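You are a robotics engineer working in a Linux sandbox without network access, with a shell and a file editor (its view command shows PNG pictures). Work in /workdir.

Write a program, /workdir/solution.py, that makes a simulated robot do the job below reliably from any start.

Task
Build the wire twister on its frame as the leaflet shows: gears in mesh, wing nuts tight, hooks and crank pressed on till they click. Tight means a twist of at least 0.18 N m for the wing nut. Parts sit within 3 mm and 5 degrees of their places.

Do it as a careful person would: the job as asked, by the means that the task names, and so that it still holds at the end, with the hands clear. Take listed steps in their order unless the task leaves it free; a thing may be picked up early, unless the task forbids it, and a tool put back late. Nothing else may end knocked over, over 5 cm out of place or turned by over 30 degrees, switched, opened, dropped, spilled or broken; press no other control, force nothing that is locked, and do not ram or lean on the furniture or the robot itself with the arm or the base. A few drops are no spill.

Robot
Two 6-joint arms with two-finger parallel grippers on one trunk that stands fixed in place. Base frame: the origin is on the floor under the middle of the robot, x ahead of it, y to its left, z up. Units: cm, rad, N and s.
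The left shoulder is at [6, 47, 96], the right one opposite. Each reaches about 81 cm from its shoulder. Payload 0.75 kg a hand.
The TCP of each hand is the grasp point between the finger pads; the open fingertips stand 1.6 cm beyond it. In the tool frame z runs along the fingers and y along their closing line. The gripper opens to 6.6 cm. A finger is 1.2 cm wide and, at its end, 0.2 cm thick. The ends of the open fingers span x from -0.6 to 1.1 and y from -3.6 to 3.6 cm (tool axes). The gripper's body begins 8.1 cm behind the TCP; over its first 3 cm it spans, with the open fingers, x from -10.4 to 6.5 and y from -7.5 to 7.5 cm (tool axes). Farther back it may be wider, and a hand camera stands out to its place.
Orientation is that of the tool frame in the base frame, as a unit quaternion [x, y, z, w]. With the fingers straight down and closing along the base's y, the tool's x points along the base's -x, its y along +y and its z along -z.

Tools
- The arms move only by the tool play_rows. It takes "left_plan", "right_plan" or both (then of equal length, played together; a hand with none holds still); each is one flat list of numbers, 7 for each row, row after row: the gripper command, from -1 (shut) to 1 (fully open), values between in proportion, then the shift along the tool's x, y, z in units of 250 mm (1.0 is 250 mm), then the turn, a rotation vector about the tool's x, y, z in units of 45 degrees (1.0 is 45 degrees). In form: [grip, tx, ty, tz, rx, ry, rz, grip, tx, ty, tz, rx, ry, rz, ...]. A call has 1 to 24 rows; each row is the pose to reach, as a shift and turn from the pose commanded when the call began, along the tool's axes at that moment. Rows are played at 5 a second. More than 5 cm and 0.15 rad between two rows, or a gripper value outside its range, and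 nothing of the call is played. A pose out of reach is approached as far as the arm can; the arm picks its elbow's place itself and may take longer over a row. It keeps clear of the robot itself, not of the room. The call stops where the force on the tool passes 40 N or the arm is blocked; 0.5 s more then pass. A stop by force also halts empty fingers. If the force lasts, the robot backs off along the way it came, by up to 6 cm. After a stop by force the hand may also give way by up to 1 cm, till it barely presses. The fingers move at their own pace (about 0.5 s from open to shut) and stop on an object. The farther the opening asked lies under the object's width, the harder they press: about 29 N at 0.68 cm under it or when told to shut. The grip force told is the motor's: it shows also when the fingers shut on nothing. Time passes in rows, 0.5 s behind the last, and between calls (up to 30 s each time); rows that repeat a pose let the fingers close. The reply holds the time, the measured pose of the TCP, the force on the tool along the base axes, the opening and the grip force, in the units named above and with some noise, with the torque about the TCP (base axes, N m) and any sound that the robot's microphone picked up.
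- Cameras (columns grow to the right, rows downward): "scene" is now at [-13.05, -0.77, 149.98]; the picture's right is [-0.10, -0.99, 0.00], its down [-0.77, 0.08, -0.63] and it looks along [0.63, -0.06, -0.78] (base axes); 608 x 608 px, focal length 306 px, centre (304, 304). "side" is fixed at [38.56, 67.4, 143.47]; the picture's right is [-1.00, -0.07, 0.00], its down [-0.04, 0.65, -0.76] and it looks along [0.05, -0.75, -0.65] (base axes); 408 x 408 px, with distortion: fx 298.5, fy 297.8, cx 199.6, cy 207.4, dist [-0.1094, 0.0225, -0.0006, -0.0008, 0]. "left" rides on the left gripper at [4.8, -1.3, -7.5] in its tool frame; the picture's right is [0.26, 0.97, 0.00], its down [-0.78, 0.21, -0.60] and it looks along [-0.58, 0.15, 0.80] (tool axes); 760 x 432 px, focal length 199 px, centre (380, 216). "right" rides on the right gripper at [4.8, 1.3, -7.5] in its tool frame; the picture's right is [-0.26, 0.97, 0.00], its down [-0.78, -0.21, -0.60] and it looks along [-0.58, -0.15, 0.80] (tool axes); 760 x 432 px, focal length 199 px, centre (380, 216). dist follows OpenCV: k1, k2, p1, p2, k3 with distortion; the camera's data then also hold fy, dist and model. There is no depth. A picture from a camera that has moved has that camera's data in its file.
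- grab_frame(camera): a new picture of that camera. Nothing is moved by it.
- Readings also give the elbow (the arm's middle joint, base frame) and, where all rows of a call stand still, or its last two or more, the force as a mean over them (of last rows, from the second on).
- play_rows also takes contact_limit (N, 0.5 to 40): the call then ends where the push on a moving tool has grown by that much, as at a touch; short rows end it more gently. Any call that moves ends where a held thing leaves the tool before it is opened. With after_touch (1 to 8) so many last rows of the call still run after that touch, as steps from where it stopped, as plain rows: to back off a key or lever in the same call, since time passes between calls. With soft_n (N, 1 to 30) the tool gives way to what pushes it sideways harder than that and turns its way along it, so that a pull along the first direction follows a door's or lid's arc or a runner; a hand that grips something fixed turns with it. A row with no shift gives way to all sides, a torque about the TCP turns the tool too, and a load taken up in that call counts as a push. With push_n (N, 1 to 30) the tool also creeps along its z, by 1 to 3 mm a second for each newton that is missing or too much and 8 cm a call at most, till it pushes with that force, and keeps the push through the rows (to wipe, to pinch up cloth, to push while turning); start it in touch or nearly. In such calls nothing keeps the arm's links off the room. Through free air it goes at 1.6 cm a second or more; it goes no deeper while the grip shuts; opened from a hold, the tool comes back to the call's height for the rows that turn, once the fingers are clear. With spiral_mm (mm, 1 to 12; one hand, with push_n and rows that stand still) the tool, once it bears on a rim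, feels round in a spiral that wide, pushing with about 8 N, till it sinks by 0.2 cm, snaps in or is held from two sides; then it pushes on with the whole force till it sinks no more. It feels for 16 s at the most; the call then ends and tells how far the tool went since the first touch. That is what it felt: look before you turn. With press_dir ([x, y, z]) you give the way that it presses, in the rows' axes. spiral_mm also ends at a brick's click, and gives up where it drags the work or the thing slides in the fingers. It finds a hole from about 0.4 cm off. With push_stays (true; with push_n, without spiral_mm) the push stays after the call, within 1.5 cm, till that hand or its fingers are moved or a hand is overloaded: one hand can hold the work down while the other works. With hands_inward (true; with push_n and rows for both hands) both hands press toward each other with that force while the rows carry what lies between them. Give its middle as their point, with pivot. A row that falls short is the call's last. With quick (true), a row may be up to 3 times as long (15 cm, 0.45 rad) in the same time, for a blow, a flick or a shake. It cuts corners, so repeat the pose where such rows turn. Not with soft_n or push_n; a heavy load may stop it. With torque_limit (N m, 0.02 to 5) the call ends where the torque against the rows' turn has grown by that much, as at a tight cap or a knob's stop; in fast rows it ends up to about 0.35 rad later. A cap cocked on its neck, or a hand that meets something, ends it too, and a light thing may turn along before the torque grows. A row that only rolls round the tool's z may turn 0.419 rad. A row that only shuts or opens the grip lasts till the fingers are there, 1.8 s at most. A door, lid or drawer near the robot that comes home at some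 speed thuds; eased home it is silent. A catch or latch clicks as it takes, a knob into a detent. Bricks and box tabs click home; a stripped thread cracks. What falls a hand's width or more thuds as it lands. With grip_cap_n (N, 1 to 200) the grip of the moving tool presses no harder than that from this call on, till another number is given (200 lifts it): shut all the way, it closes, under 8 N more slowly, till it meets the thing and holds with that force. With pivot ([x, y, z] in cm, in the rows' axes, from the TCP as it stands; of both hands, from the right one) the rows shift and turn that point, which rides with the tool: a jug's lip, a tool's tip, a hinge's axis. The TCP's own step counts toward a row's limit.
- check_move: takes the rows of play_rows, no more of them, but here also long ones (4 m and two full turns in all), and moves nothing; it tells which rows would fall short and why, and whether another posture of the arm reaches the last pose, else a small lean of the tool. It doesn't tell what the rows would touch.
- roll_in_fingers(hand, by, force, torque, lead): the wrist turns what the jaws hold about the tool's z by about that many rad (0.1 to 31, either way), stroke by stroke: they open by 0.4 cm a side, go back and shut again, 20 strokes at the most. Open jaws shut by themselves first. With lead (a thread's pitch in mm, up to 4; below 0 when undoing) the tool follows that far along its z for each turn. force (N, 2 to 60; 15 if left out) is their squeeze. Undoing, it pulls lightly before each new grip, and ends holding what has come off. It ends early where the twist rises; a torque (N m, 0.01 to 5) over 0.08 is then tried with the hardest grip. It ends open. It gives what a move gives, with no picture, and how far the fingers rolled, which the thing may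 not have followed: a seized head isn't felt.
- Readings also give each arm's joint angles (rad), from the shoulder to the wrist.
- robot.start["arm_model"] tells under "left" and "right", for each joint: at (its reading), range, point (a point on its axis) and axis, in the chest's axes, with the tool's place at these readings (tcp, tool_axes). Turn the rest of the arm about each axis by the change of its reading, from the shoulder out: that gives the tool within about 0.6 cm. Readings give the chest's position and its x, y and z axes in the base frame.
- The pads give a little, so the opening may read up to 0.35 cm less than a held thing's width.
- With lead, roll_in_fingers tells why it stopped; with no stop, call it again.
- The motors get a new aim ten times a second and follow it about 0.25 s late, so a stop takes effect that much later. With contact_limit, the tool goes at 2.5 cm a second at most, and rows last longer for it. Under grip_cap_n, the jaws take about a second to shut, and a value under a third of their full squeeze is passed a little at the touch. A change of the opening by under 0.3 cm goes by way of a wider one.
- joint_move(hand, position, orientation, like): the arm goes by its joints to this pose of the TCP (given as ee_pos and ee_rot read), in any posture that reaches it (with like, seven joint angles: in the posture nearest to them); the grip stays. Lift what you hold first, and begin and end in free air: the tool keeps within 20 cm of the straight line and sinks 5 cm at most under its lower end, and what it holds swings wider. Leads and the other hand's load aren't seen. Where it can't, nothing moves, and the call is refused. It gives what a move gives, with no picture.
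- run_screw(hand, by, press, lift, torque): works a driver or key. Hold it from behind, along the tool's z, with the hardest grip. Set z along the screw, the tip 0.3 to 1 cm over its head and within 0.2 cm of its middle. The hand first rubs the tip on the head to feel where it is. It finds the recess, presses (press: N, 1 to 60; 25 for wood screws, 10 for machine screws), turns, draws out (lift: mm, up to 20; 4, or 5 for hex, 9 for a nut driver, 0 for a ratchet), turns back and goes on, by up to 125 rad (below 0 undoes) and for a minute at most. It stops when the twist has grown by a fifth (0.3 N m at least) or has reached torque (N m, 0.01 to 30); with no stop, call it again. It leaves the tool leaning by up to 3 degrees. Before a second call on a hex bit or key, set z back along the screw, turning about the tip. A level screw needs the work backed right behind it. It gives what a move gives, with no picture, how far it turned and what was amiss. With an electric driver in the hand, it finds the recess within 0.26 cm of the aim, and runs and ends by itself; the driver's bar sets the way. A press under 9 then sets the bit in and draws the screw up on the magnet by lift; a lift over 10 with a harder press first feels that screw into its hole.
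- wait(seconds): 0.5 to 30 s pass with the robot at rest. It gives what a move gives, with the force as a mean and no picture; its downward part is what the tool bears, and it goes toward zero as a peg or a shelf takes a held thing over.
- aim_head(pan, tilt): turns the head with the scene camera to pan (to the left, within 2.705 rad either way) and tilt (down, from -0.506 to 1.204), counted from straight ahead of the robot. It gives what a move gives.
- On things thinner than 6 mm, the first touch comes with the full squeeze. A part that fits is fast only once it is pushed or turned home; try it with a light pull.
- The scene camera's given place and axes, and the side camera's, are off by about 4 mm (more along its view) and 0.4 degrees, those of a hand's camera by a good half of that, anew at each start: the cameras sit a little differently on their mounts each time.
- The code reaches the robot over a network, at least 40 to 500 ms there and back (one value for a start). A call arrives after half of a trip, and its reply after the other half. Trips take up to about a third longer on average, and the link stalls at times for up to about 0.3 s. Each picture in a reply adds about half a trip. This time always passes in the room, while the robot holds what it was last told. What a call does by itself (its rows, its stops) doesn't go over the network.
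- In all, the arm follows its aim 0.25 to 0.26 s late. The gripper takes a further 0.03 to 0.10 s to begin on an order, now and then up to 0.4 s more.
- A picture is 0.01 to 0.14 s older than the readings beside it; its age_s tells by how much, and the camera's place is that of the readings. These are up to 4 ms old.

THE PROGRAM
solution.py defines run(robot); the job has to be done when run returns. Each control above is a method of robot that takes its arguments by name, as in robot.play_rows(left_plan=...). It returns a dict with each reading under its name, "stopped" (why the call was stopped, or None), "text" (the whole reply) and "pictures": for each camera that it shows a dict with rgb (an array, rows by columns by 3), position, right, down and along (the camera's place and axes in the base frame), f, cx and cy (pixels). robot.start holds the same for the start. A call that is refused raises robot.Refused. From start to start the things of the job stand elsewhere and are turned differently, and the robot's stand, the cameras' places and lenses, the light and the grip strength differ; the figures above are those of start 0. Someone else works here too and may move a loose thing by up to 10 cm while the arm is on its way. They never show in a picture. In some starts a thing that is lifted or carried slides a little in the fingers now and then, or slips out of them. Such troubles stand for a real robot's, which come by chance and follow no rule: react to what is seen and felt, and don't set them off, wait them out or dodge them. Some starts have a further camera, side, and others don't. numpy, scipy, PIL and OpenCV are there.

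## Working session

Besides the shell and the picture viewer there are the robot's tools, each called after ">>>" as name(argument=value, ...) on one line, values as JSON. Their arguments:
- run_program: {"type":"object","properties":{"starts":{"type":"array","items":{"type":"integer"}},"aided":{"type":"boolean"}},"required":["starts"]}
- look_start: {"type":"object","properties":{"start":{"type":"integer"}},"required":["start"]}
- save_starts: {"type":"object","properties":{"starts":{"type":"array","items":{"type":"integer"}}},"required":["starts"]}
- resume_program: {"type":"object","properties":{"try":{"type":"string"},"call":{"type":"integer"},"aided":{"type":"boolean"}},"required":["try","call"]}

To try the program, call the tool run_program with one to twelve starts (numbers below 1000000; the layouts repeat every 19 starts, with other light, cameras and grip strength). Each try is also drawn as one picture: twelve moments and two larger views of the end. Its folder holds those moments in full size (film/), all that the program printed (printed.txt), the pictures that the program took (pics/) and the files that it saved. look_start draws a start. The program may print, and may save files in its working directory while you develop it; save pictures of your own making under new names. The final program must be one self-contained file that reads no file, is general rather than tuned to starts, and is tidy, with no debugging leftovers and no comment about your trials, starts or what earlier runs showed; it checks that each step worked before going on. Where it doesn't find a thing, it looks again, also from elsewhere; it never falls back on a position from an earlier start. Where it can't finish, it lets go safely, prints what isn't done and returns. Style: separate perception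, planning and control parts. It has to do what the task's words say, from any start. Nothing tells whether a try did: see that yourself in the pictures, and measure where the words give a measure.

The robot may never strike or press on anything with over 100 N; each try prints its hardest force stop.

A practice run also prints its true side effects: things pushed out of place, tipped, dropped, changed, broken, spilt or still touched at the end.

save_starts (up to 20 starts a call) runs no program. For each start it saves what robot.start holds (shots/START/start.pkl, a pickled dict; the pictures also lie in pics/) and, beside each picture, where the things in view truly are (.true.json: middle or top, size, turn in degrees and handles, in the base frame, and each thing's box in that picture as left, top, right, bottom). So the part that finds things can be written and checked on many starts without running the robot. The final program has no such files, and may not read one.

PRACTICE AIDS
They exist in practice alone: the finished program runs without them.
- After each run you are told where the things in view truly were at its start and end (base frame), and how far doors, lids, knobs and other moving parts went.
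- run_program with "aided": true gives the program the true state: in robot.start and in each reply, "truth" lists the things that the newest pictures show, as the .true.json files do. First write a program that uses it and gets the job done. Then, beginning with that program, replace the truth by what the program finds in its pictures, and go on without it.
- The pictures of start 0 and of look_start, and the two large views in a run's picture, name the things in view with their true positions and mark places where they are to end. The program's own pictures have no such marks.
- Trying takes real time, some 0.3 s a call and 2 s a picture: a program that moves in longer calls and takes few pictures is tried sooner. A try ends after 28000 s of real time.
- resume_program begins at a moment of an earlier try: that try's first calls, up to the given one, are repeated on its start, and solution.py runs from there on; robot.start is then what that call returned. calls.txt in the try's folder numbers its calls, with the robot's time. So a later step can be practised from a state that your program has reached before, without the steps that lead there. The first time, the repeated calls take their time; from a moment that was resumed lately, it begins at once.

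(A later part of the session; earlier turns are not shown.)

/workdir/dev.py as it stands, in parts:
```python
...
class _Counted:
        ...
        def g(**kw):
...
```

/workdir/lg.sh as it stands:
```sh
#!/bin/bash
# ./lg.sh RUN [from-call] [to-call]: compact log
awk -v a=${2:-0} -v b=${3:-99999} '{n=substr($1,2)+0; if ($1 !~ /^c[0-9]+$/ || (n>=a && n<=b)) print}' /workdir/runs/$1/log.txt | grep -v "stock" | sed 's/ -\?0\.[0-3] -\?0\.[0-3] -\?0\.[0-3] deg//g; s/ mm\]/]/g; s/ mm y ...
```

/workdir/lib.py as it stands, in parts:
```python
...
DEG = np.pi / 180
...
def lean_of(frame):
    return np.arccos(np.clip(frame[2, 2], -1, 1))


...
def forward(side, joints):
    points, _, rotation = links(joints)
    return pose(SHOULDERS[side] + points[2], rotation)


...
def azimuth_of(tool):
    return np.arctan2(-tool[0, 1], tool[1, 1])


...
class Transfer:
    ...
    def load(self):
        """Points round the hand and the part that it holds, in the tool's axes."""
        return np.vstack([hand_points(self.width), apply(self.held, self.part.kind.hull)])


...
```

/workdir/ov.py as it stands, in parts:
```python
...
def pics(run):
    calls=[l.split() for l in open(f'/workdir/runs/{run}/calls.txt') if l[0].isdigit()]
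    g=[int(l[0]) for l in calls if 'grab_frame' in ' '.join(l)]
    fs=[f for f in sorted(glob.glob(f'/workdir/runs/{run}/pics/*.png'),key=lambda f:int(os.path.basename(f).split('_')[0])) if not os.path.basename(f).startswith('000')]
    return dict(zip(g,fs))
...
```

```bash
cd /workdir; cat f.sh; for r in 51; do echo == $r; ./f.sh 037_start$r | tail -70 | cut -c1-210; done
```

```text
#!/bin/bash
# compact recovery log: ./f.sh RUN [from to]
./lg.sh "$@" | grep -v "^c[0-9]* \(frame [.0-9]\|mouth\|lowered\|pressed\|large \|drawn\|rubbed\|wiggled\|fork\|swung\|on stud\|held\|CHECK\|slot\)\|held thing left\|torque grew" | awk '{k=$1 $2 $4; if (k!=p) print; p=k}' | sed 's/ mm yaw -\?[0-9]*//; s/ has slipped out of the fingers/ slipped/' | cut -c1-165
== 51
c562 stray [60.37 -2.78 77.92] .44 35.00 [59.84 -1.78 77.27] #101
c562 stray [59.12 .97 77.92] .34 34.83 [58.13 -.01 77.33] #104 T(-16.3 7.1 -15.3 tilt 0)
c569 stray [54.62 -5.53 81.52] .29 26.36 [54.13 -5.52 79.17] #107
c569 stray [54.62 -7.28 76.12] .39 46.34 [54.04 -7.83 75.47] #110
c569 stray [58.37 -8.28 82.72] 1.01 21.51 [58.01 -7.39 81.07] #113
c569 PLAN small gear right [45. 35.35 29.85] 1.66 [58.01 -7.39 81.07] [52.87 -5.53 75.82]
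c571 look .14 [5.4 3.9 0 mm -3.3 -.1 -6.5 deg] #116
c571 SETBACK a small gear is not where it was seen
c580 hints small gear [58.01 -7.39 76.02] ((.31 [ 64.51 -16.14 77.32]) (.28 [ 58.01 -15.89 82.72]) (.28 [ 61.26 -11.89 77.32]) (.27 [ 56.51 -12.39 82.12]))
c587 stray [ 65.01 -16.64 76.72] .67 64.26 [ 64.41 -18.06 75.69] #118 T(4.9 17.6 -32.9 tilt 116)
c587 stray [ 64.51 -16.14 77.32] .64 115.65 [ 65.61 -14.96 77.1 ] #121 T(-7.1 -13.4 -47.0 tilt 116)
c587 stray [ 62.51 -12.39 76.72] .78 51.53 [ 61.38 -11.57 75.39] #124
c621 PLAN small gear right [76. 8.68 27.22] 4.49 [ 61.38 -11.57 75.39] False
c623 look .87 [.1 -1.3 0 mm 2.3 .0 1.7 deg] #127
c625 hover .76 [.0 2.6 .1] #128
c628 closed .00 [.7 .3 3.7] [3.88 .1 1.87]
c628 SETBACK the fingers have missed a small gear
c637 hints small gear [ 61.39 -11.44 76.02] ((.45 [ 65.14 -16.44 76.72]) (.36 [ 62.14 -11.94 76.72]) (.30 [ 57.39 -13.19 82.12]) (.27 [ 58.64 -17.19 82.72]))
c644 stray [ 65.14 -16.44 76.72] .67 122.71 [ 66.21 -15.16 76.68] #130 T(-13.1 -11.4 -42.8 tilt 116)
c644 stray [ 62.39 -14.19 79.72] .58 97.96 [ 64.24 -13.68 79.23] #136
c651 stray [ 61.64 -11.69 76.72] .90 46.66 [ 61.38 -10.61 75.35] #139
c685 PLAN small gear right [ 76. -176.15 29.76] 5.01 [ 61.38 -10.61 75.35] False
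c688 look .09 [5.2 -4.7 .0 mm 4.4 .1 5.8 deg] #142
c688 SETBACK a small gear is not where it was seen
c698 hints small gear [ 61.38 -10.61 76.02] ((.43 [ 65.13 -16.36 76.72]) (.35 [ 62.13 -11.86 76.72]) (.30 [ 57.38 -13.11 82.12]) (.28 [ 58.88 -16.86 82.72]))
c705 stray [ 65.13 -16.61 76.72] .68 114.75 [ 66.63 -17.38 76.5 ] #144
c705 stray [ 61.88 -17.86 80.32] .52 33.88 [ 60.91 -18.08 77.88] #150
c712 stray [ 61.88 -11.86 76.72] .80 46.58 [ 61.68 -10.85 75.02] #153
c746 PLAN small gear right [72. 9.81 28.16] 7.34 [ 61.68 -10.85 75.02] False
c748 look .66 [.9 -1.5 0 mm 4.4 .0 5.2 deg] #156
c750 hover .42 [.1 3.7 -.1 mm 0 .0 -1.3 deg] #157
c753 closed .00 [-.3 .8 -.1] [4.05 .09 2.45]
c753 SETBACK the fingers have missed a small gear
c762 hints small gear [ 61.77 -10.63 76.02] ((.45 [ 65.02 -16.63 76.72]) (.37 [ 62.02 -11.88 76.72]) (.30 [ 57.52 -13.13 82.12]) (.29 [ 58.77 -16.88 82.72]))
c769 stray [ 65.27 -16.38 76.72] .68 118.30 [ 66.68 -17.62 76.78] #159
c769 stray [ 65.02 -16.63 76.72] .68 116.38 [ 65.72 -14.98 77.04] #162 T(-8.2 -13.2 -46.4 tilt 116)
c769 stray [ 62.27 -14.38 79.72] .54 98.48 [ 64.19 -13.71 79.27] #165
c776 stray [ 62.27 -11.63 76.12] .87 46.48 [ 61.86 -10.71 74.83] #168
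c810 PLAN small gear right [96. -1.65 49.55] 6.49 [ 61.86 -10.71 74.83] False
c812 look .11 [-4.5 10.4 .0 mm .0 0 -3.6 deg] #171
c812 SETBACK a small gear is not where it was seen
c821 hints small gear [ 61.86 -10.71 76.02] ((.43 [ 65.11 -16.46 76.72]) (.35 [ 61.36 -11.71 77.32]) (.30 [ 58.86 -16.96 82.72]) (.29 [ 57.61 -12.96 82.12]))
c828 stray [ 65.11 -16.46 76.72] .69 115.27 [ 66.67 -17.42 76.51] #173
c828 stray [ 61.11 -18.46 80.32] .46 146.73 [ 60.63 -16.43 81.01] #179
c835 stray [ 61.86 -11.71 76.72] .80 46.30 [ 61.68 -10.56 75.04] #182
c835 stray [ 61.36 -11.71 77.32] .85 46.05 [ 61.08 -10.59 75.67] #185
c835 stray [ 63.61 -15.71 75.52] .40 60.89 [ 64.25 -18.23 75.76] #188
c842 stray [ 58.36 -14.46 82.72] .42 55.55 [ 57.5 -13.53 81.05] #191
c842 stray [ 58.86 -16.96 82.72] .40 120.14 [ 58.19 -17.76 84.23] #194
c842 stray [ 59.86 -17.71 82.72] .51 67.35 [ 58.22 -17.39 82.76] #197
c900 hints small gear [ 61.86 -10.71 76.02] ((.45 [ 65.11 -16.46 76.72]) (.37 [ 62.11 -11.96 76.72]) (.29 [ 58.86 -16.96 82.72]) (.28 [ 57.61 -13.21 82.12]))
c907 stray [ 65.11 -16.46 76.72] .69 122.41 [ 66.2 -15.16 76.65] #200 T(-13.0 -11.4 -42.5 tilt 116)
c907 stray [ 62.36 -14.21 79.72] .56 96.80 [ 64.26 -13.66 79.28] #206
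c914 stray [ 61.86 -11.71 76.72] .90 46.94 [ 61.19 -10.62 75.56] #209
c914 stray [ 62.11 -11.96 76.72] .89 46.91 [ 61.89 -11.44 74.81] #212
c914 stray [ 65.86 -15.96 76.72] .53 55.81 [ 64.86 -18.07 74.81] #215 T(.4 17.7 -24.1 tilt 116)
c921 stray [ 58.36 -14.46 82.72] .42 55.00 [ 57.39 -13.8 81.04] #218
c921 stray [ 58.86 -16.96 82.72] .39 119.84 [ 58.15 -17.78 84.23] #221
c921 stray [ 59.86 -17.71 82.72] .42 67.04 [ 58.07 -17.35 82.91] #224
c929 hints small gear [ 67. -12. 76.02] ((.50 [ 65. -16.5 76.72]) (.35 [ 62.25 -11.75 76.12]) (.30 [77. -7.25 76.12]) (.25 [ 76.25 -11. 76.72]))
c936 stray [77.25 -5.25 75.52] 1.12 27.74 [76.41 -4.27 73.96] #227
c936 SETBACK no hand can take hold of a small gear
c945 hints small gear [76.41 -4.27 76.02] ((.47 [77.91 -5.52 75.52]) (.30 [75.41 -5.27 77.32]) (.29 [ 65.16 -16.27 76.72]) (.28 [ 76.41 -11.77 76.72]))
c952 stray [78.41 -3.27 74.92] 1.16 22.68 [77.08 -2.52 73.63] #231
c952 stray [77.91 -5.52 75.52] .92 31.16 [76.22 -4.03 73.86] #234
c985 SETBACK no hand can take hold of a small gear
c995 hints small gear [76.22 -4.03 76.02] ((.47 [77.97 -6.53 75.52]) (.31 [75.47 -6.78 77.32]) (.29 [ 76.47 -11.78 76.72]) (.28 [ 65.22 -16.28 76.72]))
c1003 stray [78.47 -3.78 74.92] 1.09 22.77 [77.97 -3.35 73.21] #238
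c1003 stray [77.97 -6.53 75.52] .77 27.56 [76.14 -5.29 74.11] #241
c1054 GAVE UP no hand can take hold of a small gear
```

```bash
cd /workdir && cat ov.py; ./f.sh 037_start53 | tail -48 | cut -c1-210
```

```text
"""ov.py RUN:n,n ... -> montage of dev overlays; pic(run,call) = file of the picture of that call"""
import sys,glob,cv2,os
from mont import mont
def pics(run):
    calls=[l.split() for l in open(f'/workdir/runs/{run}/calls.txt') if l[0].isdigit()]
    g=[int(l[0]) for l in calls if 'grab_frame' in ' '.join(l)]
    fs=[f for f in sorted(glob.glob(f'/workdir/runs/{run}/pics/*.png'),key=lambda f:int(os.path.basename(f).split('_')[0])) if not os.path.basename(f).startswith('000')]
    return dict(zip(g,fs))
if __name__=='__main__':
    ims=[]
    for a in sys.argv[2:]:
        r,n=a.split(':');r=r.replace('_','_start') if 'start' not in r else r
        for k in n.split(','):
            if k[0]=='c': ims.append(cv2.imread(pics(r)[int(k[1:])])[::-1,::-1].copy())
            else: ims.append(cv2.imread(f'/workdir/runs/{r}/d{int(k):03d}.png'))
    mont(ims,'/workdir/v/a.png',int(sys.argv[1]),flip=False)
c379 stray [47.35 -7.71 74.91] 1.26 .00 [48.19 -7.04 74.02] #86 T(-5.9 -8.6 -.2)
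c379 PLAN sleeve right [ 6. 13.45 6. ] .05 [48.19 -7.04 74.02] [ 52.57 -10.74 76.6 ]
c382 look 1.30 [.1 -.2 .0] #89 T(-6.0 -8.4 -.2)
c384 hover 1.13 [-.1 .1 -.1] #90 T(-5.9 -8.5 -.2)
c387 closed 1.66 [-.1 -.4 -.4] [ .48 -.04 2.25]
c399 PLAN cover left [ 39. -57.88 38.96] 1.31 [60.01 18.42 74. ] [57.07 -2.57 78.8 ]
c401 look 1.00 [1.1 -.7 -.9] #95
c403 hover 1.03 [0 .2 -.1] #96
c406 closed 2.44 [.2 -.2 -.2] [1.45 .01 2.54]
c418 PLAN wing nut right [ 6. 23.3 6. ] .38 [34.47 -8.58 74.01] [ 52.59 -10.72 79.6 ]
c420 look 1.01 [-.4 .1 0 mm .0 0 .5 deg] #101 T(-6.3 -6.3 -.1 tilt 0)
c422 hover 1.04 [.3 0 -.8] #102 T(-6.6 -6.3 .8 tilt 0)
c425 closed 3.48 [.6 .7 -.6] [.38 .04 2.32]
c427 INJECT near wing nut .77 30 [49.1 -9.28 82.49]
c430 SETBACK a wing nut slipped
c447 hints wing nut [50.47 -9.52 76.01] ((.38 [ 50.47 -13.27 74.91]) (.33 [ 47.97 -12.02 79.71]) (.30 [48.22 -8.52 74.91]) (.27 [44.47 -.52 82.71]))
c455 stray [ 50.47 -13.27 74.91] .80 80.46 [ 51.47 -13.21 75.68] #108
c455 SETBACK no hand can take hold of a wing nut
c469 hints wing nut [ 51.47 -13.21 76.01] ((.39 [ 50.47 -13.46 74.91]) (.30 [ 48.22 -10.71 77.31]) (.29 [ 48.47 -15.21 82.71]) (.25 [49.22 -7.21 78.51]))
c477 stray [ 50.47 -13.46 74.91] .81 77.12 [ 50.84 -13.5 73.95] #116
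c477 stray [ 48.72 -10.71 76.71] .76 143.38 [ 47.85 -10.04 78.13] #122 T(4.5 13.4 -47.3 tilt 93)
c511 PLAN wing nut right [136. 7.06 11.6 ] 7.77 [ 47.85 -10.04 78.13] False
c513 look .35 [.4 4.9 0 mm -5.1 -1.7 7.1 deg] #125 T(4.2 8.5 -47.3 tilt 93)
c513 SETBACK a wing nut is not where it was seen
c522 hints wing nut [ 47.85 -10.04 76.01] ((.36 [ 47.85 -12.29 79.11]) (.36 [ 50.35 -13.29 74.91]) (.30 [48.1 -8.54 74.91]) (.25 [43.6 -.79 82.71]))
c529 stray [ 48.85 -12.29 77.91] .71 111.11 [ 49.5 -12.09 78.86] #127
c529 stray [ 47.85 -12.29 79.11] .67 82.74 [ 48.81 -13.73 79.21] #130
c529 stray [48.35 -8.79 74.91] 1.29 93.37 [47.97 -7.62 74.83] #133 T(3.3 -10.8 -14.3 tilt 93)
c562 SETBACK no hand can take hold of a wing nut
c572 hints wing nut [47.97 -7.62 76.01] ((.34 [ 47.72 -13.37 82.11]) (.34 [ 50.47 -13.12 74.91]) (.29 [48.22 -8.37 74.91]) (.26 [49.72 -1.37 74.91]))
c579 stray [ 48.72 -12.62 79.11] .75 110.06 [ 49.41 -12.41 79.45] #137
c579 stray [ 47.72 -13.37 82.11] .72 80.92 [ 48.48 -14.36 82.41] #140
c579 stray [48.97 -9.62 76.11] .80 163.71 [49.44 -8.8 77.29] #143 T(-11.4 1.0 -38.9 tilt 93)
c612 PLAN wing nut right [168. 175.3 26.85] 12.30 [49.44 -8.8 77.29] False
c615 look .73 [6.8 4.8 0 mm -.6 .5 3.4 deg] #146 T(-18.2 -3.9 -38.9 tilt 93)
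c617 hover .67 [-1.9 2.7 .1 mm .0 0 1.4 deg] #147 T(-16.3 -6.6 -38.9 tilt 93)
c630 SETBACK the fingers do not get round a wing nut
c640 hints wing nut [49.93 -8.04 76.01] ((.36 [ 48.43 -13.79 82.11]) (.30 [48.18 -9.79 76.71]) (.27 [49.93 -1.54 74.91]) (.26 [44.18 -.04 82.71]))
c647 stray [ 48.93 -12.79 78.51] .76 112.21 [ 49.71 -12.98 77.57] #149
c661 SETBACK no hand can take hold of a wing nut
c671 hints wing nut [ 49.71 -12.98 76.01] ((.40 [ 50.46 -13.48 74.91]) (.36 [ 47.96 -12.98 79.71]) (.28 [48.21 -8.73 74.91]) (.27 [ 48.21 -15.48 82.11]))
c679 stray [ 50.46 -13.23 74.91] .85 88.40 [ 50.86 -13.55 74.07] #153
c679 stray [ 48.71 -10.73 76.71] .80 133.74 [48.99 -9.35 77.11] #159 T(-6.9 6.5 -37.1 tilt 93)
c712 SETBACK no hand can take hold of a wing nut
c722 hints wing nut [48.99 -9.35 76.01] ((.36 [ 50.49 -13.35 74.91]) (.35 [ 48.24 -12.1 79.11]) (.30 [47.99 -8.6 74.91]) (.26 [43.99 -.6 82.71]))
c730 stray [ 50.49 -13.35 74.91] .82 84.54 [ 50.84 -13.62 74.01] #163
c730 stray [49.24 -9.6 75.51] .78 142.42 [49.13 -8.62 76.52] #169 T(-8.3 -.8 -31.2 tilt 93)
c763 GAVE UP no hand can take hold of a wing nut
```

```bash
cd /workdir && python3 ov.py 6 037_51:121,122,123,124,125,126,113,114,115,227,228,229 037_53:108,109,110,122,123,124,133,134,135,143,144,145 && cp v/a.png v/b.png; ./f.sh 037_start54 | tail -42 | cut -c1-170
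```

```text
c822 stray [ 53.43 -14.33 74.97] .69 72.16 [ 52.66 -12.41 73.98] #250
c881 hints sleeve [ 51.43 -20.33 76.07] ((.35 [ 51.93 -19.83 74.97]) (.32 [ 49.68 -14.33 74.97]) (.27 [ 57.43 -14.33 81.57]) (.26 [ 50.93 -23.08 74.97]))
c889 stray [ 51.68 -19.83 74.97] .71 61.44 [ 51.49 -20.34 75.46] #253
c889 stray [ 51.93 -19.83 74.97] .71 61.48 [ 51.57 -20.3 75.31] #256
c889 stray [ 55.68 -19.58 75.57] .58 61.77 [ 54.84 -19.56 75.62] #259
c898 stray [ 49.68 -14.08 74.97] .65 87.11 [ 49.3 -13.77 74.51] #262
c898 stray [ 47.18 -15.83 82.17] .55 62.92 [ 47.65 -15.17 82.2 ] #268
c905 stray [ 56.93 -14.83 82.77] .54 76.80 [ 56.76 -15.38 82.88] #271
c905 stray [ 57.43 -14.33 81.57] .52 76.84 [ 56.77 -15.15 81.9 ] #274
c905 stray [ 59.43 -14.58 74.97] .40 52.72 [ 59.27 -15.18 74.6 ] #277
c913 hints sleeve [ 49. -12. 76.07] ((.38 [ 49.5 -14. 74.97]) (.28 [ 51.25 -20. 74.97]) (.25 [49.5 -6.5 74.97]) (.24 [ 47.75 -19.25 82.77]))
c921 stray [49.75 -5.25 74.97] .55 61.02 [50.3 -6.81 75.19] #280
c921 stray [49.5 -6.5 74.97] .55 61.03 [50.3 -6.81 75.19] #283
c921 stray [50.5 -8. 82.17] .65 29.76 [50.77 -9.01 81.42] #286 T(-4.7 -14.9 -48.2)
c929 hints sleeve [ 49. -30. 76.07] ((.28 [ 48.25 -32.25 80.37]) (.26 [ 52.5 -36. 74.97]) (.25 [ 50.75 -32.75 74.97]) (.25 [ 50.75 -28.5 74.97]))
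c937 stray [ 48.5 -31.75 80.37] .54 53.85 [ 48.43 -30.94 80.06] #289
c937 stray [ 48.25 -32.25 80.37] .63 62.63 [ 48.21 -31.31 80.24] #292
c937 stray [ 51. -32.75 74.97] .73 65.38 [ 50.95 -34.83 75.14] #295
c946 stray [ 52. -35. 76.17] .75 88.71 [ 52.26 -35.82 76.56] #298
c946 stray [ 52.5 -36. 74.97] .55 75.07 [ 51.67 -34.82 73.38] #301
c946 stray [ 51.75 -38.25 76.77] .41 55.95 [ 51.86 -38.31 76.84] #304
c955 stray [ 50.75 -33.5 77.37] .65 57.70 [ 51. -33.55 76.73] #307
c955 stray [ 50.25 -31. 77.97] .65 57.38 [ 50.3 -30.02 77.74] #313
c963 hints sleeve [ 67. -12. 76.07] ((.32 [62.5 -7.75 76.77]) (.30 [ 63. -14. 74.97]) (.25 [ 61.5 -11. 77.97]) (.23 [ 65.75 -19.25 74.97]))
c970 stray [62. -8.25 77.37] .57 68.70 [60.44 -7.38 77.67] #316
c970 stray [62.5 -7.75 76.77] .60 41.88 [61.08 -8.12 75.64] #319
c970 stray [ 62.5 -11.75 76.77] .71 41.27 [ 61.12 -12.34 75.55] #322
c977 stray [ 62.75 -14.25 74.97] .63 75.74 [ 62.82 -14.73 74.44] #325
c977 stray [ 63. -14. 74.97] .85 45.26 [ 62.21 -12.83 74.48] #328
c977 SETBACK no hand can take hold of a sleeve
c986 hints sleeve [ 62.21 -12.83 76.07] ((.36 [61.96 -7.83 77.37]) (.34 [ 62.21 -13.33 76.77]) (.26 [58.71 -3.83 79.77]) (.24 [59.71 -9.33 79.17]))
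c993 stray [61.96 -8.33 77.37] .55 49.07 [61.01 -8.36 75.87] #332
c993 stray [61.96 -7.83 77.37] .56 48.73 [61.01 -8.35 75.88] #335
c993 stray [ 62.96 -11.33 76.17] .63 51.73 [ 61.08 -10.45 75.74] #338
c1000 stray [ 62.21 -13.08 76.77] .87 45.92 [ 60.6 -12.32 76.2 ] #341
c1033 SETBACK no hand can take hold of a sleeve
c1043 hints sleeve [ 60.6 -12.32 76.07] ((.36 [61.85 -8.07 77.37]) (.33 [ 62.35 -13.07 76.77]) (.28 [ 60.6 -11.07 78.57]) (.23 [ 56.1 -19.32 74.97]))
c1050 stray [61.85 -8.32 77.37] .61 41.77 [61.09 -8.2 75.63] #345
c1050 stray [61.85 -8.07 77.37] .61 41.95 [61.11 -8.2 75.61] #348
c1050 stray [ 61.85 -12.07 77.37] .64 51.58 [ 61.03 -13.07 75.78] #351
c1057 stray [ 62.35 -13.07 76.77] .80 46.94 [ 61.03 -12.18 75.77] #354
c1090 GAVE UP no hand can take hold of a sleeve
```

View /workdir/v/b.png

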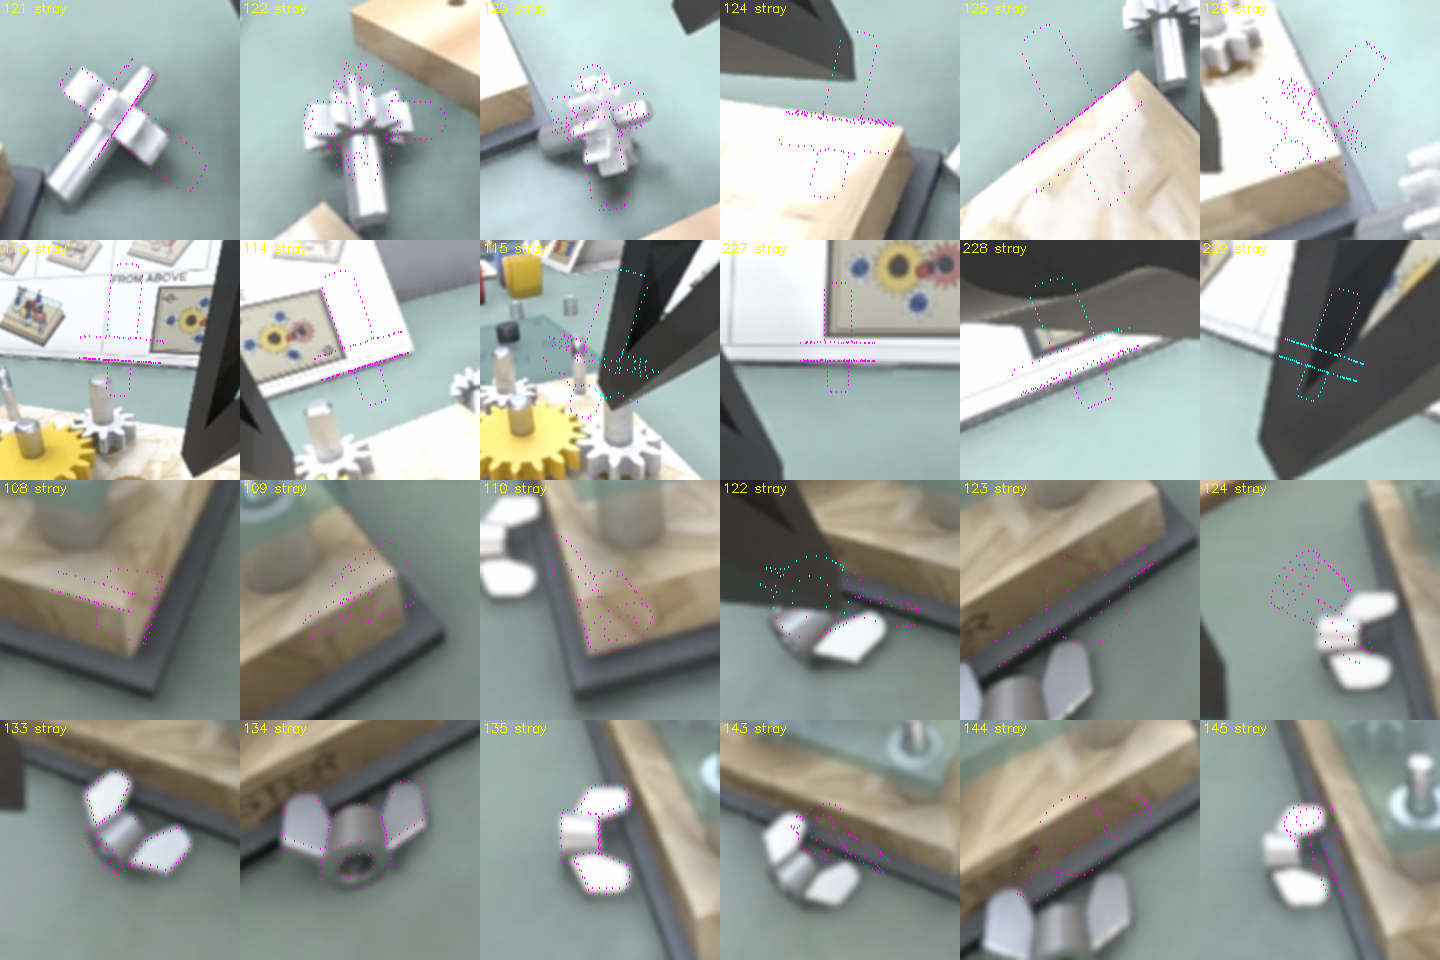

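```bash
cd /workdir && ./f.sh 037_start52 | grep -v "hints\|stray .* \.[0-6][0-9] [0-9]*\.[0-9][0-9] \[" | sed -n 18,62p | cut -c1-200; echo; ./f.sh 037_start54 | grep -n "INJECT\|SETBACK\|PLAN sleeve\|TEXT" | cut -c1-200 | head -24
```

```text
c120 closed 1.84 [-.1 -.1 -1.6] [1.51 . 2.68]
c122 INJECT near bush .48 0 [43.62 5.61 77.38]
c125 SETBACK a bush slipped
c147 stray [44.2 1.67 74.85] 1.05 178.79 [44.28 1.65 75.77] #22 T(4.2 2.5 -17.7 tilt 180)
c147 PLAN bush left [132. -21.48 46.81] 7.53 [44.28 1.65 75.77] False
c149 look .34 [1.7 -.6 0] #25 T(2.4 3.1 -17.7 tilt 180)
c149 SETBACK a bush is not where it was seen
c170 stray [44.28 1.65 74.85] 1.05 178.26 [44.28 1.6 75.77] #27 T(4.2 3.0 -17.7 tilt 180)
c185 PLAN bush left [128. -88.71 50.58] 7.88 [44.28 1.6 75.77] False
c188 look .94 [-.5 -1.7 0] #30 T(4.7 4.7 -17.7 tilt 180)
c190 hover 1.01 [0 -.1 -.4] #31 T(4.7 4.8 -17.3 tilt 180)
c203 SETBACK the fingers do not get round a bush
c224 stray [44.23 1.67 74.85] 1.11 178.52 [44.28 1.62 75.78] #33 T(4.2 2.8 -17.8 tilt 180)
c240 PLAN bush right [128. 16.3 51.71] 7.92 [44.28 1.62 75.78] False
c243 look .43 [-2.8 .9 .0] #36 T(7.0 2.0 -17.8 tilt 180)
c243 SETBACK a bush is not where it was seen
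c263 stray [44.28 1.62 74.85] 1.06 178.53 [44.3 1.64 75.78] #38 T(4.0 2.6 -17.8 tilt 180)
c263 stray [44.03 1.87 74.85] 1.06 178.52 [44.31 1.64 75.78] #41 T(3.9 2.6 -17.8 tilt 180)
c332 PLAN bush left [ 36. -92.76 36. ] 1.07 [33.67 21.42 74.55] [52.38 -5.87 75.34]
c335 look .88 [.3 -2.6 0] #65 T(4.0 4.5 .5)
c337 hover .92 [.3 .6 .2] #66 T(3.7 3.9 .4)
c342 closed 1.89 [-.1 .3 .5] [ 1.39 -.01 2.5 ]
c428 stray [44.32 1.72 74.85] 1.06 178.70 [44.3 1.62 75.77] #71 T(4.0 2.8 -17.7 tilt 180)
c444 TEXT play_rows stopped in row 17 (right hand): the force on the tool passed its limit at 40 N (the readings are from after the stop); the commanded pose is now 
c481 TEXT play_rows stopped in row 11 (right hand): the force on the tool passed its limit at 40 N (the readings are from after the stop); the commanded pose is now 
c484 TEXT play_rows stopped in row 10 (right hand): the force on the tool passed its limit at 40 N (the readings are from after the stop); the commanded pose is now 
c530 TEXT play_rows stopped in row 14 (right hand): the force on the tool passed its limit at 40 N (the readings are from after the stop); the commanded pose is now 
c531 TEXT play_rows stopped in row 4 (right hand): the force on the tool passed its limit at 40 N (the readings are from after the stop); the commanded pose is now t
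c532 TEXT joint_move stopped (right hand): the force on the tool passed its limit at 40 N (the readings are from after the stop); the commanded pose is now the measu
c533 TEXT play_rows stopped in row 4 (right hand): the force on the tool passed its limit at 40 N (the readings are from after the stop); the commanded pose is now t
c534 TEXT play_rows stopped in row 4 (right hand): the force on the tool passed its limit at 40 N (the readings are from after the stop); the commanded pose is now t
c595 stray [44.25 1.5 74.85] 1.18 177.94 [44.29 1.59 75.8 ] #177 T(4.1 3.1 -18.0 tilt 180)
c811 stray [62. 38.75 79.05] .82 50.62 [62.21 39.3 78.92] #315
c811 SETBACK no hand can take hold of a bush
c940 stray [78.75 57. 77.25] .71 124.99 [79.29 56.91 78.11] #370
c991 stray [61.75 37.5 79.05] .84 41.61 [62.29 38.34 78.87] #418
c991 SETBACK no hand can take hold of a bush
c1091 stray [62.79 39.34 77.25] .75 117.35 [64.05 38.93 76.97] #446
c1091 SETBACK no hand can take hold of a bush
c1111 stray [62.8 39.68 77.25] .71 118.06 [64.19 39.64 76.7 ] #450
c1111 stray [62.8 39.93 77.25] .72 117.94 [64.18 39.63 76.72] #453
c1125 stray [60.55 38.18 80.25] .70 41.45 [60.99 38.41 80.05] #465
c1205 stray [62.05 39.18 78.45] .86 50.87 [62.41 39.85 78.73] #489
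c1205 SETBACK no hand can take hold of a bush
c1225 stray [62.41 39.6 77.85] .71 46.57 [62.65 40.76 78.24] #496

15:c122 INJECT middle bush .40 -40 [45.94 9.17 78.04]
16:c125 SETBACK a bush slipped
29:c184 SETBACK the right arm was stopped on its way
64:c379 PLAN sleeve left [42. -5.35 42. ] 2.18 [51.85 14.48 74.07] [61.32 1.48 76.67]
68:c388 INJECT far sleeve .00 -40 [49.92 14.8 76.46]
69:c391 SETBACK a sleeve slipped
72:c415 PLAN sleeve left [80. 9.73 9.05] 4.30 [50.5 15.4 74.92] False
77:c425 TEXT play_rows the left wrist leant on something, up to 6 N
78:c426 TEXT play_rows the left wrist leant on something, up to 5 N
80:c437 PLAN sleeve left [ 42. -21.28 42. ] 2.22 [31.44 .57 74.2 ] [61.29 1.41 76.67]
84:c455 PLAN sleeve left [ 6. -19.56 6. ] .03 [54.57 29.74 74.07] [40. -2. 74.07]
88:c472 PLAN sleeve right [ 3. 52.93 3. ] .01 [40. -2. 74.07] [ 51.84 -11.72 76.67]
92:c481 INJECT near sleeve .87 0 [ 50.31 -10.6 82.13]
93:c484 SETBACK a sleeve slipped
109:c607 PLAN sleeve right [15. 22.43 6.74] .19 [ 52.54 -16.33 81.32] [ 51.81 -11.81 76.67]
111:c610 SETBACK a sleeve is not where it was seen
118:c670 PLAN sleeve right [36. 77.1 49.51] 1.95 [ 52.96 -15.01 82.58] False
120:c673 SETBACK a sleeve is not where it was seen
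126:c716 PLAN sleeve right [ 48. -103.41 37.23] 3.08 [ 53.2 -14.83 82.44] False
128:c718 SETBACK a sleeve is not where it was seen
136:c786 PLAN sleeve right [45. 9.07 26.24] 3.99 [ 51.43 -20.33 75.44] [ 51.81 -11.81 76.67]
138:c789 SETBACK a sleeve is not where it was seen
175:c977 SETBACK no hand can take hold of a sleeve
181:c1033 SETBACK no hand can take hold of a sleeve
```

```bash
cd /workdir && grep "^c44[0-6]\|^c48[0-5]\|^c5[23][0-9]\|^c19[0-9]\|^c20[0-3]" runs/037_start52/log.txt | grep -v stray | cut -c1-330; grep "^c17[0-9]\|^c18[0-5]" runs/037_start54/log.txt | cut -c1-330;  grep "^c48[0-9]\|^c49\|^c5[01]" runs/037_start54/log.txt | cut -c1-200; python3 ov.py 6 037_52:22,23,24,25,30,31,36,315,316,317,370,446 && cp v/a.png v/b.png; python3 ov.py 2 037_52:c149,c190,c243,c445 037_54:c493,c497
```

```text
c190 hover 1.01 [-0.0 -0.1 -0.4 mm -0.0 -0.0 0.0 deg] #31 T(4.7 4.8 -17.3 mm yaw -0 tilt 180)
c203 SETBACK the fingers do not get round a bush
c444   TEXT play_rows stopped in row 17 (right hand): the force on the tool passed its limit at 40 N (the readings are from after the stop); the commanded pose is now the measured one
c481   TEXT play_rows stopped in row 11 (right hand): the force on the tool passed its limit at 40 N (the readings are from after the stop); the commanded pose is now the measured one
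c484   TEXT play_rows stopped in row 10 (right hand): the force on the tool passed its limit at 40 N (the readings are from after the stop); the commanded pose is now the measured one
c525 hints bush [ 67.   -12.    75.95] ((0.29 [76.75 -5.75 77.85]) (0.21 [ 61.75 -12.25  76.05]) (0.14 [79.   -4.25 77.85]) (0.11 [ 59.25 -11.75  79.65]))
c530   TEXT play_rows stopped in row 14 (right hand): the force on the tool passed its limit at 40 N (the readings are from after the stop); the commanded pose is now the measured one
c531   TEXT play_rows stopped in row 4 (right hand): the force on the tool passed its limit at 40 N (the readings are from after the stop); the commanded pose is now the measured one
c532   TEXT joint_move stopped (right hand): the force on the tool passed its limit at 40 N (the readings are from after the stop); the commanded pose is now the measured one
c533   TEXT play_rows stopped in row 4 (right hand): the force on the tool passed its limit at 40 N (the readings are from after the stop); the commanded pose is now the measured one
c534   TEXT play_rows stopped in row 4 (right hand): the force on the tool passed its limit at 40 N (the readings are from after the stop); the commanded pose is now the measured one
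c1915 hints bush [ 31.   -12.    75.95] ((0.19 [44.25  1.75 74.85]) (0.09 [33.5  -4.   82.65]) (0.06 [41.25 -0.5  76.65]) (0.06 [37.75 -1.5  79.65]))
c1938 hints bush [ 67.   -30.    75.95] ((0.22 [ 65.25 -30.25  75.45]) (0.13 [ 59.75 -36.    76.05]) (0.12 [ 63.   -37.25  76.05]) (0.12 [ 61.75 -27.75  80.25]))
c1971 hints bush [ 49.   -30.    75.95] ((0.10 [ 59.25 -34.25  76.65]) (0.07 [ 57.   -30.75  76.05]) (0.07 [ 56.5  -34.25  79.05]) (0.06 [ 58.5  -16.25  79.05]))
c2004 hints bush [ 31.   -30.    75.95] ((0.06 [ 44.75 -29.5   82.05]) (0.04 [ 44.   -16.25  82.05]))
c2026 hints bush [ 67.   -48.    75.95] ((0.06 [ 62.75 -37.25  76.65]) (0.06 [ 64.75 -34.25  79.65]))
c173 stray [39.75 -2.   75.57] 1.35 0.00 [39.67 -1.9  74.  ] #21 T(-0.7 0.0 0.0 mm yaw -0 tilt 0)
c173 stray [39.75 -2.   75.57] 1.35 0.00 [39.67 -1.9  74.  ] #22 T(-0.7 0.0 0.0 mm yaw -0 tilt 0)
c173 stray [39.75 -2.   75.57] 1.35 0.00 [39.67 -1.9  74.  ] #23 T(-0.7 0.0 0.0 mm yaw -0 tilt 0)
c173 PLAN bush right [24.   53.26 24.  ] 0.45 [39.67 -1.9  74.  ] [56.54 -3.66 75.47]
c176 look 1.28 [0.2 -0.2 -0.0 mm 0.0 -0.0 0.0 deg] #24 T(-0.8 0.2 0.0 mm yaw -0 tilt 0)
c178 hover 1.32 [0.2 0.3 -0.2 mm 0.0 -0.0 -0.0 deg] #25 T(-1.0 -0.0 0.2 mm yaw -0 tilt 0)
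c182 closed 1.87 [0.2 -0.9 0.5 mm -0.0 -0.2 -0.2 deg] [ 1.11 -0.07  2.64]
c184   TEXT play_rows stopped in row 9 (right hand): the held thing left the tool; the commanded pose is now the measured one
c184 SETBACK the right arm was stopped on its way
c49 stock ((bush 42.20 16.50 1.09) (bush 42.30 11.50 1.06) (bush 42.20 21.50 1.06) (bush 42.20 26.50 0.95) (bush 42.30 6.50 0.69) (large  64.10 -22.80 1.13) (small  57.70 -27.30 1.22) (small  54.30 -3
c481 INJECT near sleeve 0.87 0 [ 50.31 -10.6   82.13]
c484 SETBACK a sleeve has slipped out of the fingers
c489 frame 0.64 [-0.9 -0.7 0.0 mm -0.0 -0.0 0.2 deg] #107
c491 frame 0.54 [0.1 -0.1 -0.0 mm -0.0 0.0 0.1 deg] #108
c491 slot 0.00 [-0.4 0.5 -0.0 mm -0.0 -0.0 -0.0 deg] #109 T(-14.6 12.7 -0.7 mm yaw -0 tilt 0)
c493 frame 0.43 [0.5 -0.0 0.0 mm -0.0 0.0 -0.1 deg] #110
c493 slot 0.03 [-0.9 0.3 0.0 mm 0.0 0.0 0.0 deg] #111 T(-14.5 12.9 -0.7 mm yaw 0 tilt 0)
c501 hints sleeve [ 51.34 -11.65  76.07] ((0.36 [ 49.59 -14.15  74.97]) (0.29 [ 51.34 -19.9   74.97]) (0.27 [49.84 -5.9  81.57]) (0.24 [ 48.34 -19.15  82.77]))
c509 stray [ 49.59 -13.9   74.97] 0.72 40.08 [ 49.91 -13.2   73.8 ] #112
c509 stray [ 49.59 -13.9   74.97] 0.72 40.08 [ 49.91 -13.2   73.8 ] #113
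c509 stray [ 49.59 -13.9   74.97] 0.72 40.08 [ 49.91 -13.2   73.8 ] #114
c509 stray [ 49.59 -14.15  74.97] 0.73 40.20 [ 49.92 -13.21  73.8 ] #115
c509 stray [ 49.59 -14.15  74.97] 0.73 40.20 [ 49.92 -13.21  73.8 ] #116
c509 stray [ 49.59 -14.15  74.97] 0.73 40.20 [ 49.92 -13.21  73.8 ] #117
c509 stray [ 47.09 -15.9   82.17] 0.55 77.61 [ 47.63 -15.75  82.53] #118
c509 stray [ 47.09 -15.9   82.17] 0.55 77.61 [ 47.63 -15.75  82.53] #119
c509 stray [ 47.09 -15.9   82.17] 0.55 77.61 [ 47.63 -15.75  82.53] #120
c518 stray [ 52.09 -19.65  74.97] 0.69 76.89 [ 51.26 -20.33  75.61] #121
c518 stray [ 52.09 -19.65  74.97] 0.69 76.89 [ 51.26 -20.33  75.61] #122
c518 stray [ 52.09 -19.65  74.97] 0.69 76.89 [ 51.26 -20.33  75.61] #123
c518 stray [ 51.34 -19.9   74.97] 0.67 77.02 [ 51.26 -20.32  75.59] #124
c518 stray [ 51.34 -19.9   74.97] 0.67 77.02 [ 51.26 -20.32  75.59] #125
c518 stray [ 51.34 -19.9   74.97] 0.67 77.02 [ 51.26 -20.32  75.59] #126
c518 stray [ 50.84 -21.9   75.57] 0.50 38.93 [ 51.81 -21.47  74.91] #127
c518 stray [ 50.84 -21.9   75.57] 0.50 38.93 [ 51.81 -21.47  74.91] #128
c518 stray [ 50.84 -21.9   75.57] 0.50 38.93 [ 51.81 -21.47  74.91] #129Traceback (most recent call last):
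  File "/workdir/ov.py", line 14, in <module>
    if k[0]=='c': ims.append(cv2.imread(pics(r)[int(k[1:])])[::-1,::-1].copy())
                                        ~~~~~~~^^^^^^^^^^^^
KeyError: 445
```

View /workdir/v/b.png

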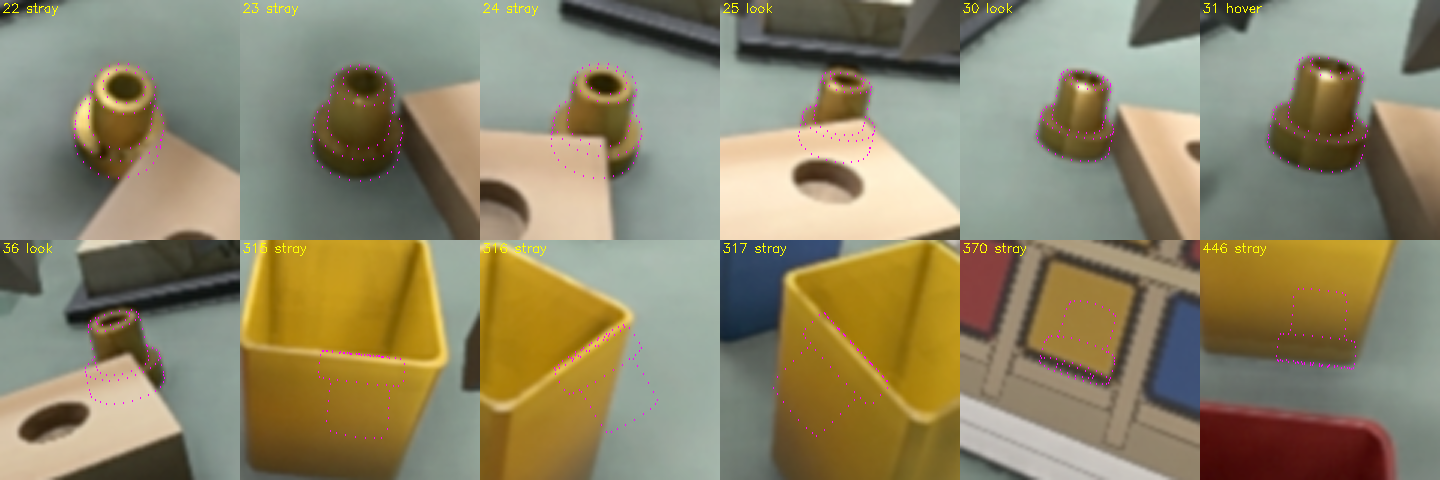

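```bash
cd /workdir && sed -n '/^52[4-9] \|^53[0-6] /p' runs/037_start52/calls.txt | cut -c1-260; python3 - <<'E'
from ds import *
from ov import pics
d=pickle.load(open('runs/037_start52/dev.pkl','rb'))
np.set_printoptions(precision=1,suppress=True)
for m in d['moves']:
    if m['call'] in (442,444,446,479,481,483,484,526,528,530,531,533,534,535,536):
        t=forward(m['side'],m['q']);g=forward(m['side'],m['target']);print(m['call'],t[:3,3],'az%.0f lean%.0f'%(azimuth_of(t)/DEG,180-lean_of(t)/DEG),'->',g[:3,3],'az%.0f lean%.0f'%(azimuth_of(g)/DEG,180-lean_of(g)/DEG),m['q'].round(2))
print([c for c in pics('037_start52') if 435<c<545])
E
python3 ov.py 2 037_52:c527,c529 037_54:c493,c497; grep "TEXT" runs/037_start52/log.txt | cut -c1-90 | tail -12
```

```text
524 1546.0 s play_rows
525 1546.2 s grab_frame
526 1551.5 s play_rows
527 1551.8 s grab_frame
528 1557.4 s play_rows
529 1557.6 s grab_frame
530 1561.3 s play_rows
531 1569.4 s play_rows
532 1570.7 s joint_move
533 1572.1 s play_rows
534 1574.0 s play_rows
535 1575.1 s joint_move
536 1580.3 s play_rows
442 [53.9 -2.2 83.2] az-14 lean33 -> [54.  -2.2 82.9] az-14 lean33 [ 0.9  1.1  0.6 -0.5  1.2  1.3]
444 [54.9 -4.7 90.2] az41 lean17 -> [57.3 -5.7 83.6] az92 lean36 [ 0.7  1.1  0.3  0.1  1.4 -0. ]
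479 [60.9 -4.2 80.3] az36 lean30 -> [61.2 -4.2 81.6] az36 lean31 [0.7 1.2 0.6 0.  0.9 0. ]
481 [58.6 -4.6 91.4] az15 lean27 -> [56.3 -4.9 81.1] az-17 lean33 [ 0.7  1.1  0.3 -0.2  1.3  0.5]
484 [57.5 -7.2 94.1] az48 lean22 -> [59.5 -8.6 81.8] az89 lean36 [ 0.6  1.   0.3  0.1  1.4 -0.2]
526 [ 66.1 -11.8  82.5] az28 lean30 -> [ 66.2 -11.8  83.8] az29 lean31 [0.5 1.1 0.6 0.  0.9 0. ]
528 [ 61.2 -12.1  82.2] az-25 lean32 -> [ 61.5 -12.   82.9] az-25 lean33 [ 0.7  1.1  0.6 -0.5  1.2  1.3]
530 [ 61.4 -13.9  89.5] az13 lean17 -> [ 63.9 -15.6  83.6] az82 lean36 [ 0.6  1.1  0.3 -0.1  1.4  0.3]
531 [ 60.4 -14.5  88.8] az13 lean14 -> [ 61.2 -14.1  91.5] az13 lean17 [ 0.6  1.1  0.4 -0.1  1.5  0.3]
533 [ 59.3 -15.1  88.9] az14 lean11 -> [ 60.8 -12.8  82.1] az30 lean28 [ 0.6  1.1  0.3 -0.1  1.6  0.3]
534 [ 58.  -16.1  88.9] az15 lean8 -> [ 59.  -15.3  90.9] az14 lean11 [ 0.6  1.1  0.3 -0.1  1.6  0.3]
536 [ 58.7 -10.9  80. ] az-23 lean30 -> [ 59.8 -10.4  81.1] az-23 lean32 [ 0.7  1.1  0.7 -0.5  1.1  1.3]
[436, 441, 443, 448, 451, 453, 455, 457, 460, 462, 464, 467, 470, 473, 475, 480, 488, 491, 494, 498, 501, 503, 505, 507, 510, 512, 514, 517, 520, 523, 525, 527, 529, 537, 540, 542, 544]
c484   TEXT play_rows stopped in row 10 (right hand): the force on the tool passed its lim
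c530   TEXT play_rows stopped in row 14 (right hand): the force on the tool passed its lim
c531   TEXT play_rows stopped in row 4 (right hand): the force on the tool passed its limi
c532   TEXT joint_move stopped (right hand): the force on the tool passed its limit at 40 
c533   TEXT play_rows stopped in row 4 (right hand): the force on the tool passed its limi
c534   TEXT play_rows stopped in row 4 (right hand): the force on the tool passed its limi
c1866   TEXT play_rows stopped in row 17 (right hand): the force on the tool passed its li
c1867   TEXT play_rows stopped in row 3 (right hand): the force on the tool passed its lim
c1868   TEXT joint_move stopped (right hand): the force on the tool passed its limit at 40
c1882   TEXT play_rows stopped in row 16 (right hand): the force on the tool passed its li
c1883   TEXT play_rows right hand out of reach, approached as far as the arm can: row 2 (r
c1884   TEXT joint_move stopped (right hand): the force on the tool passed its limit at 40Traceback (most recent call last):
  File "/workdir/ov.py", line 14, in <module>
    if k[0]=='c': ims.append(cv2.imread(pics(r)[int(k[1:])])[::-1,::-1].copy())
                                        ~~~~~~~^^^^^^^^^^^^
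KeyError: 497
```

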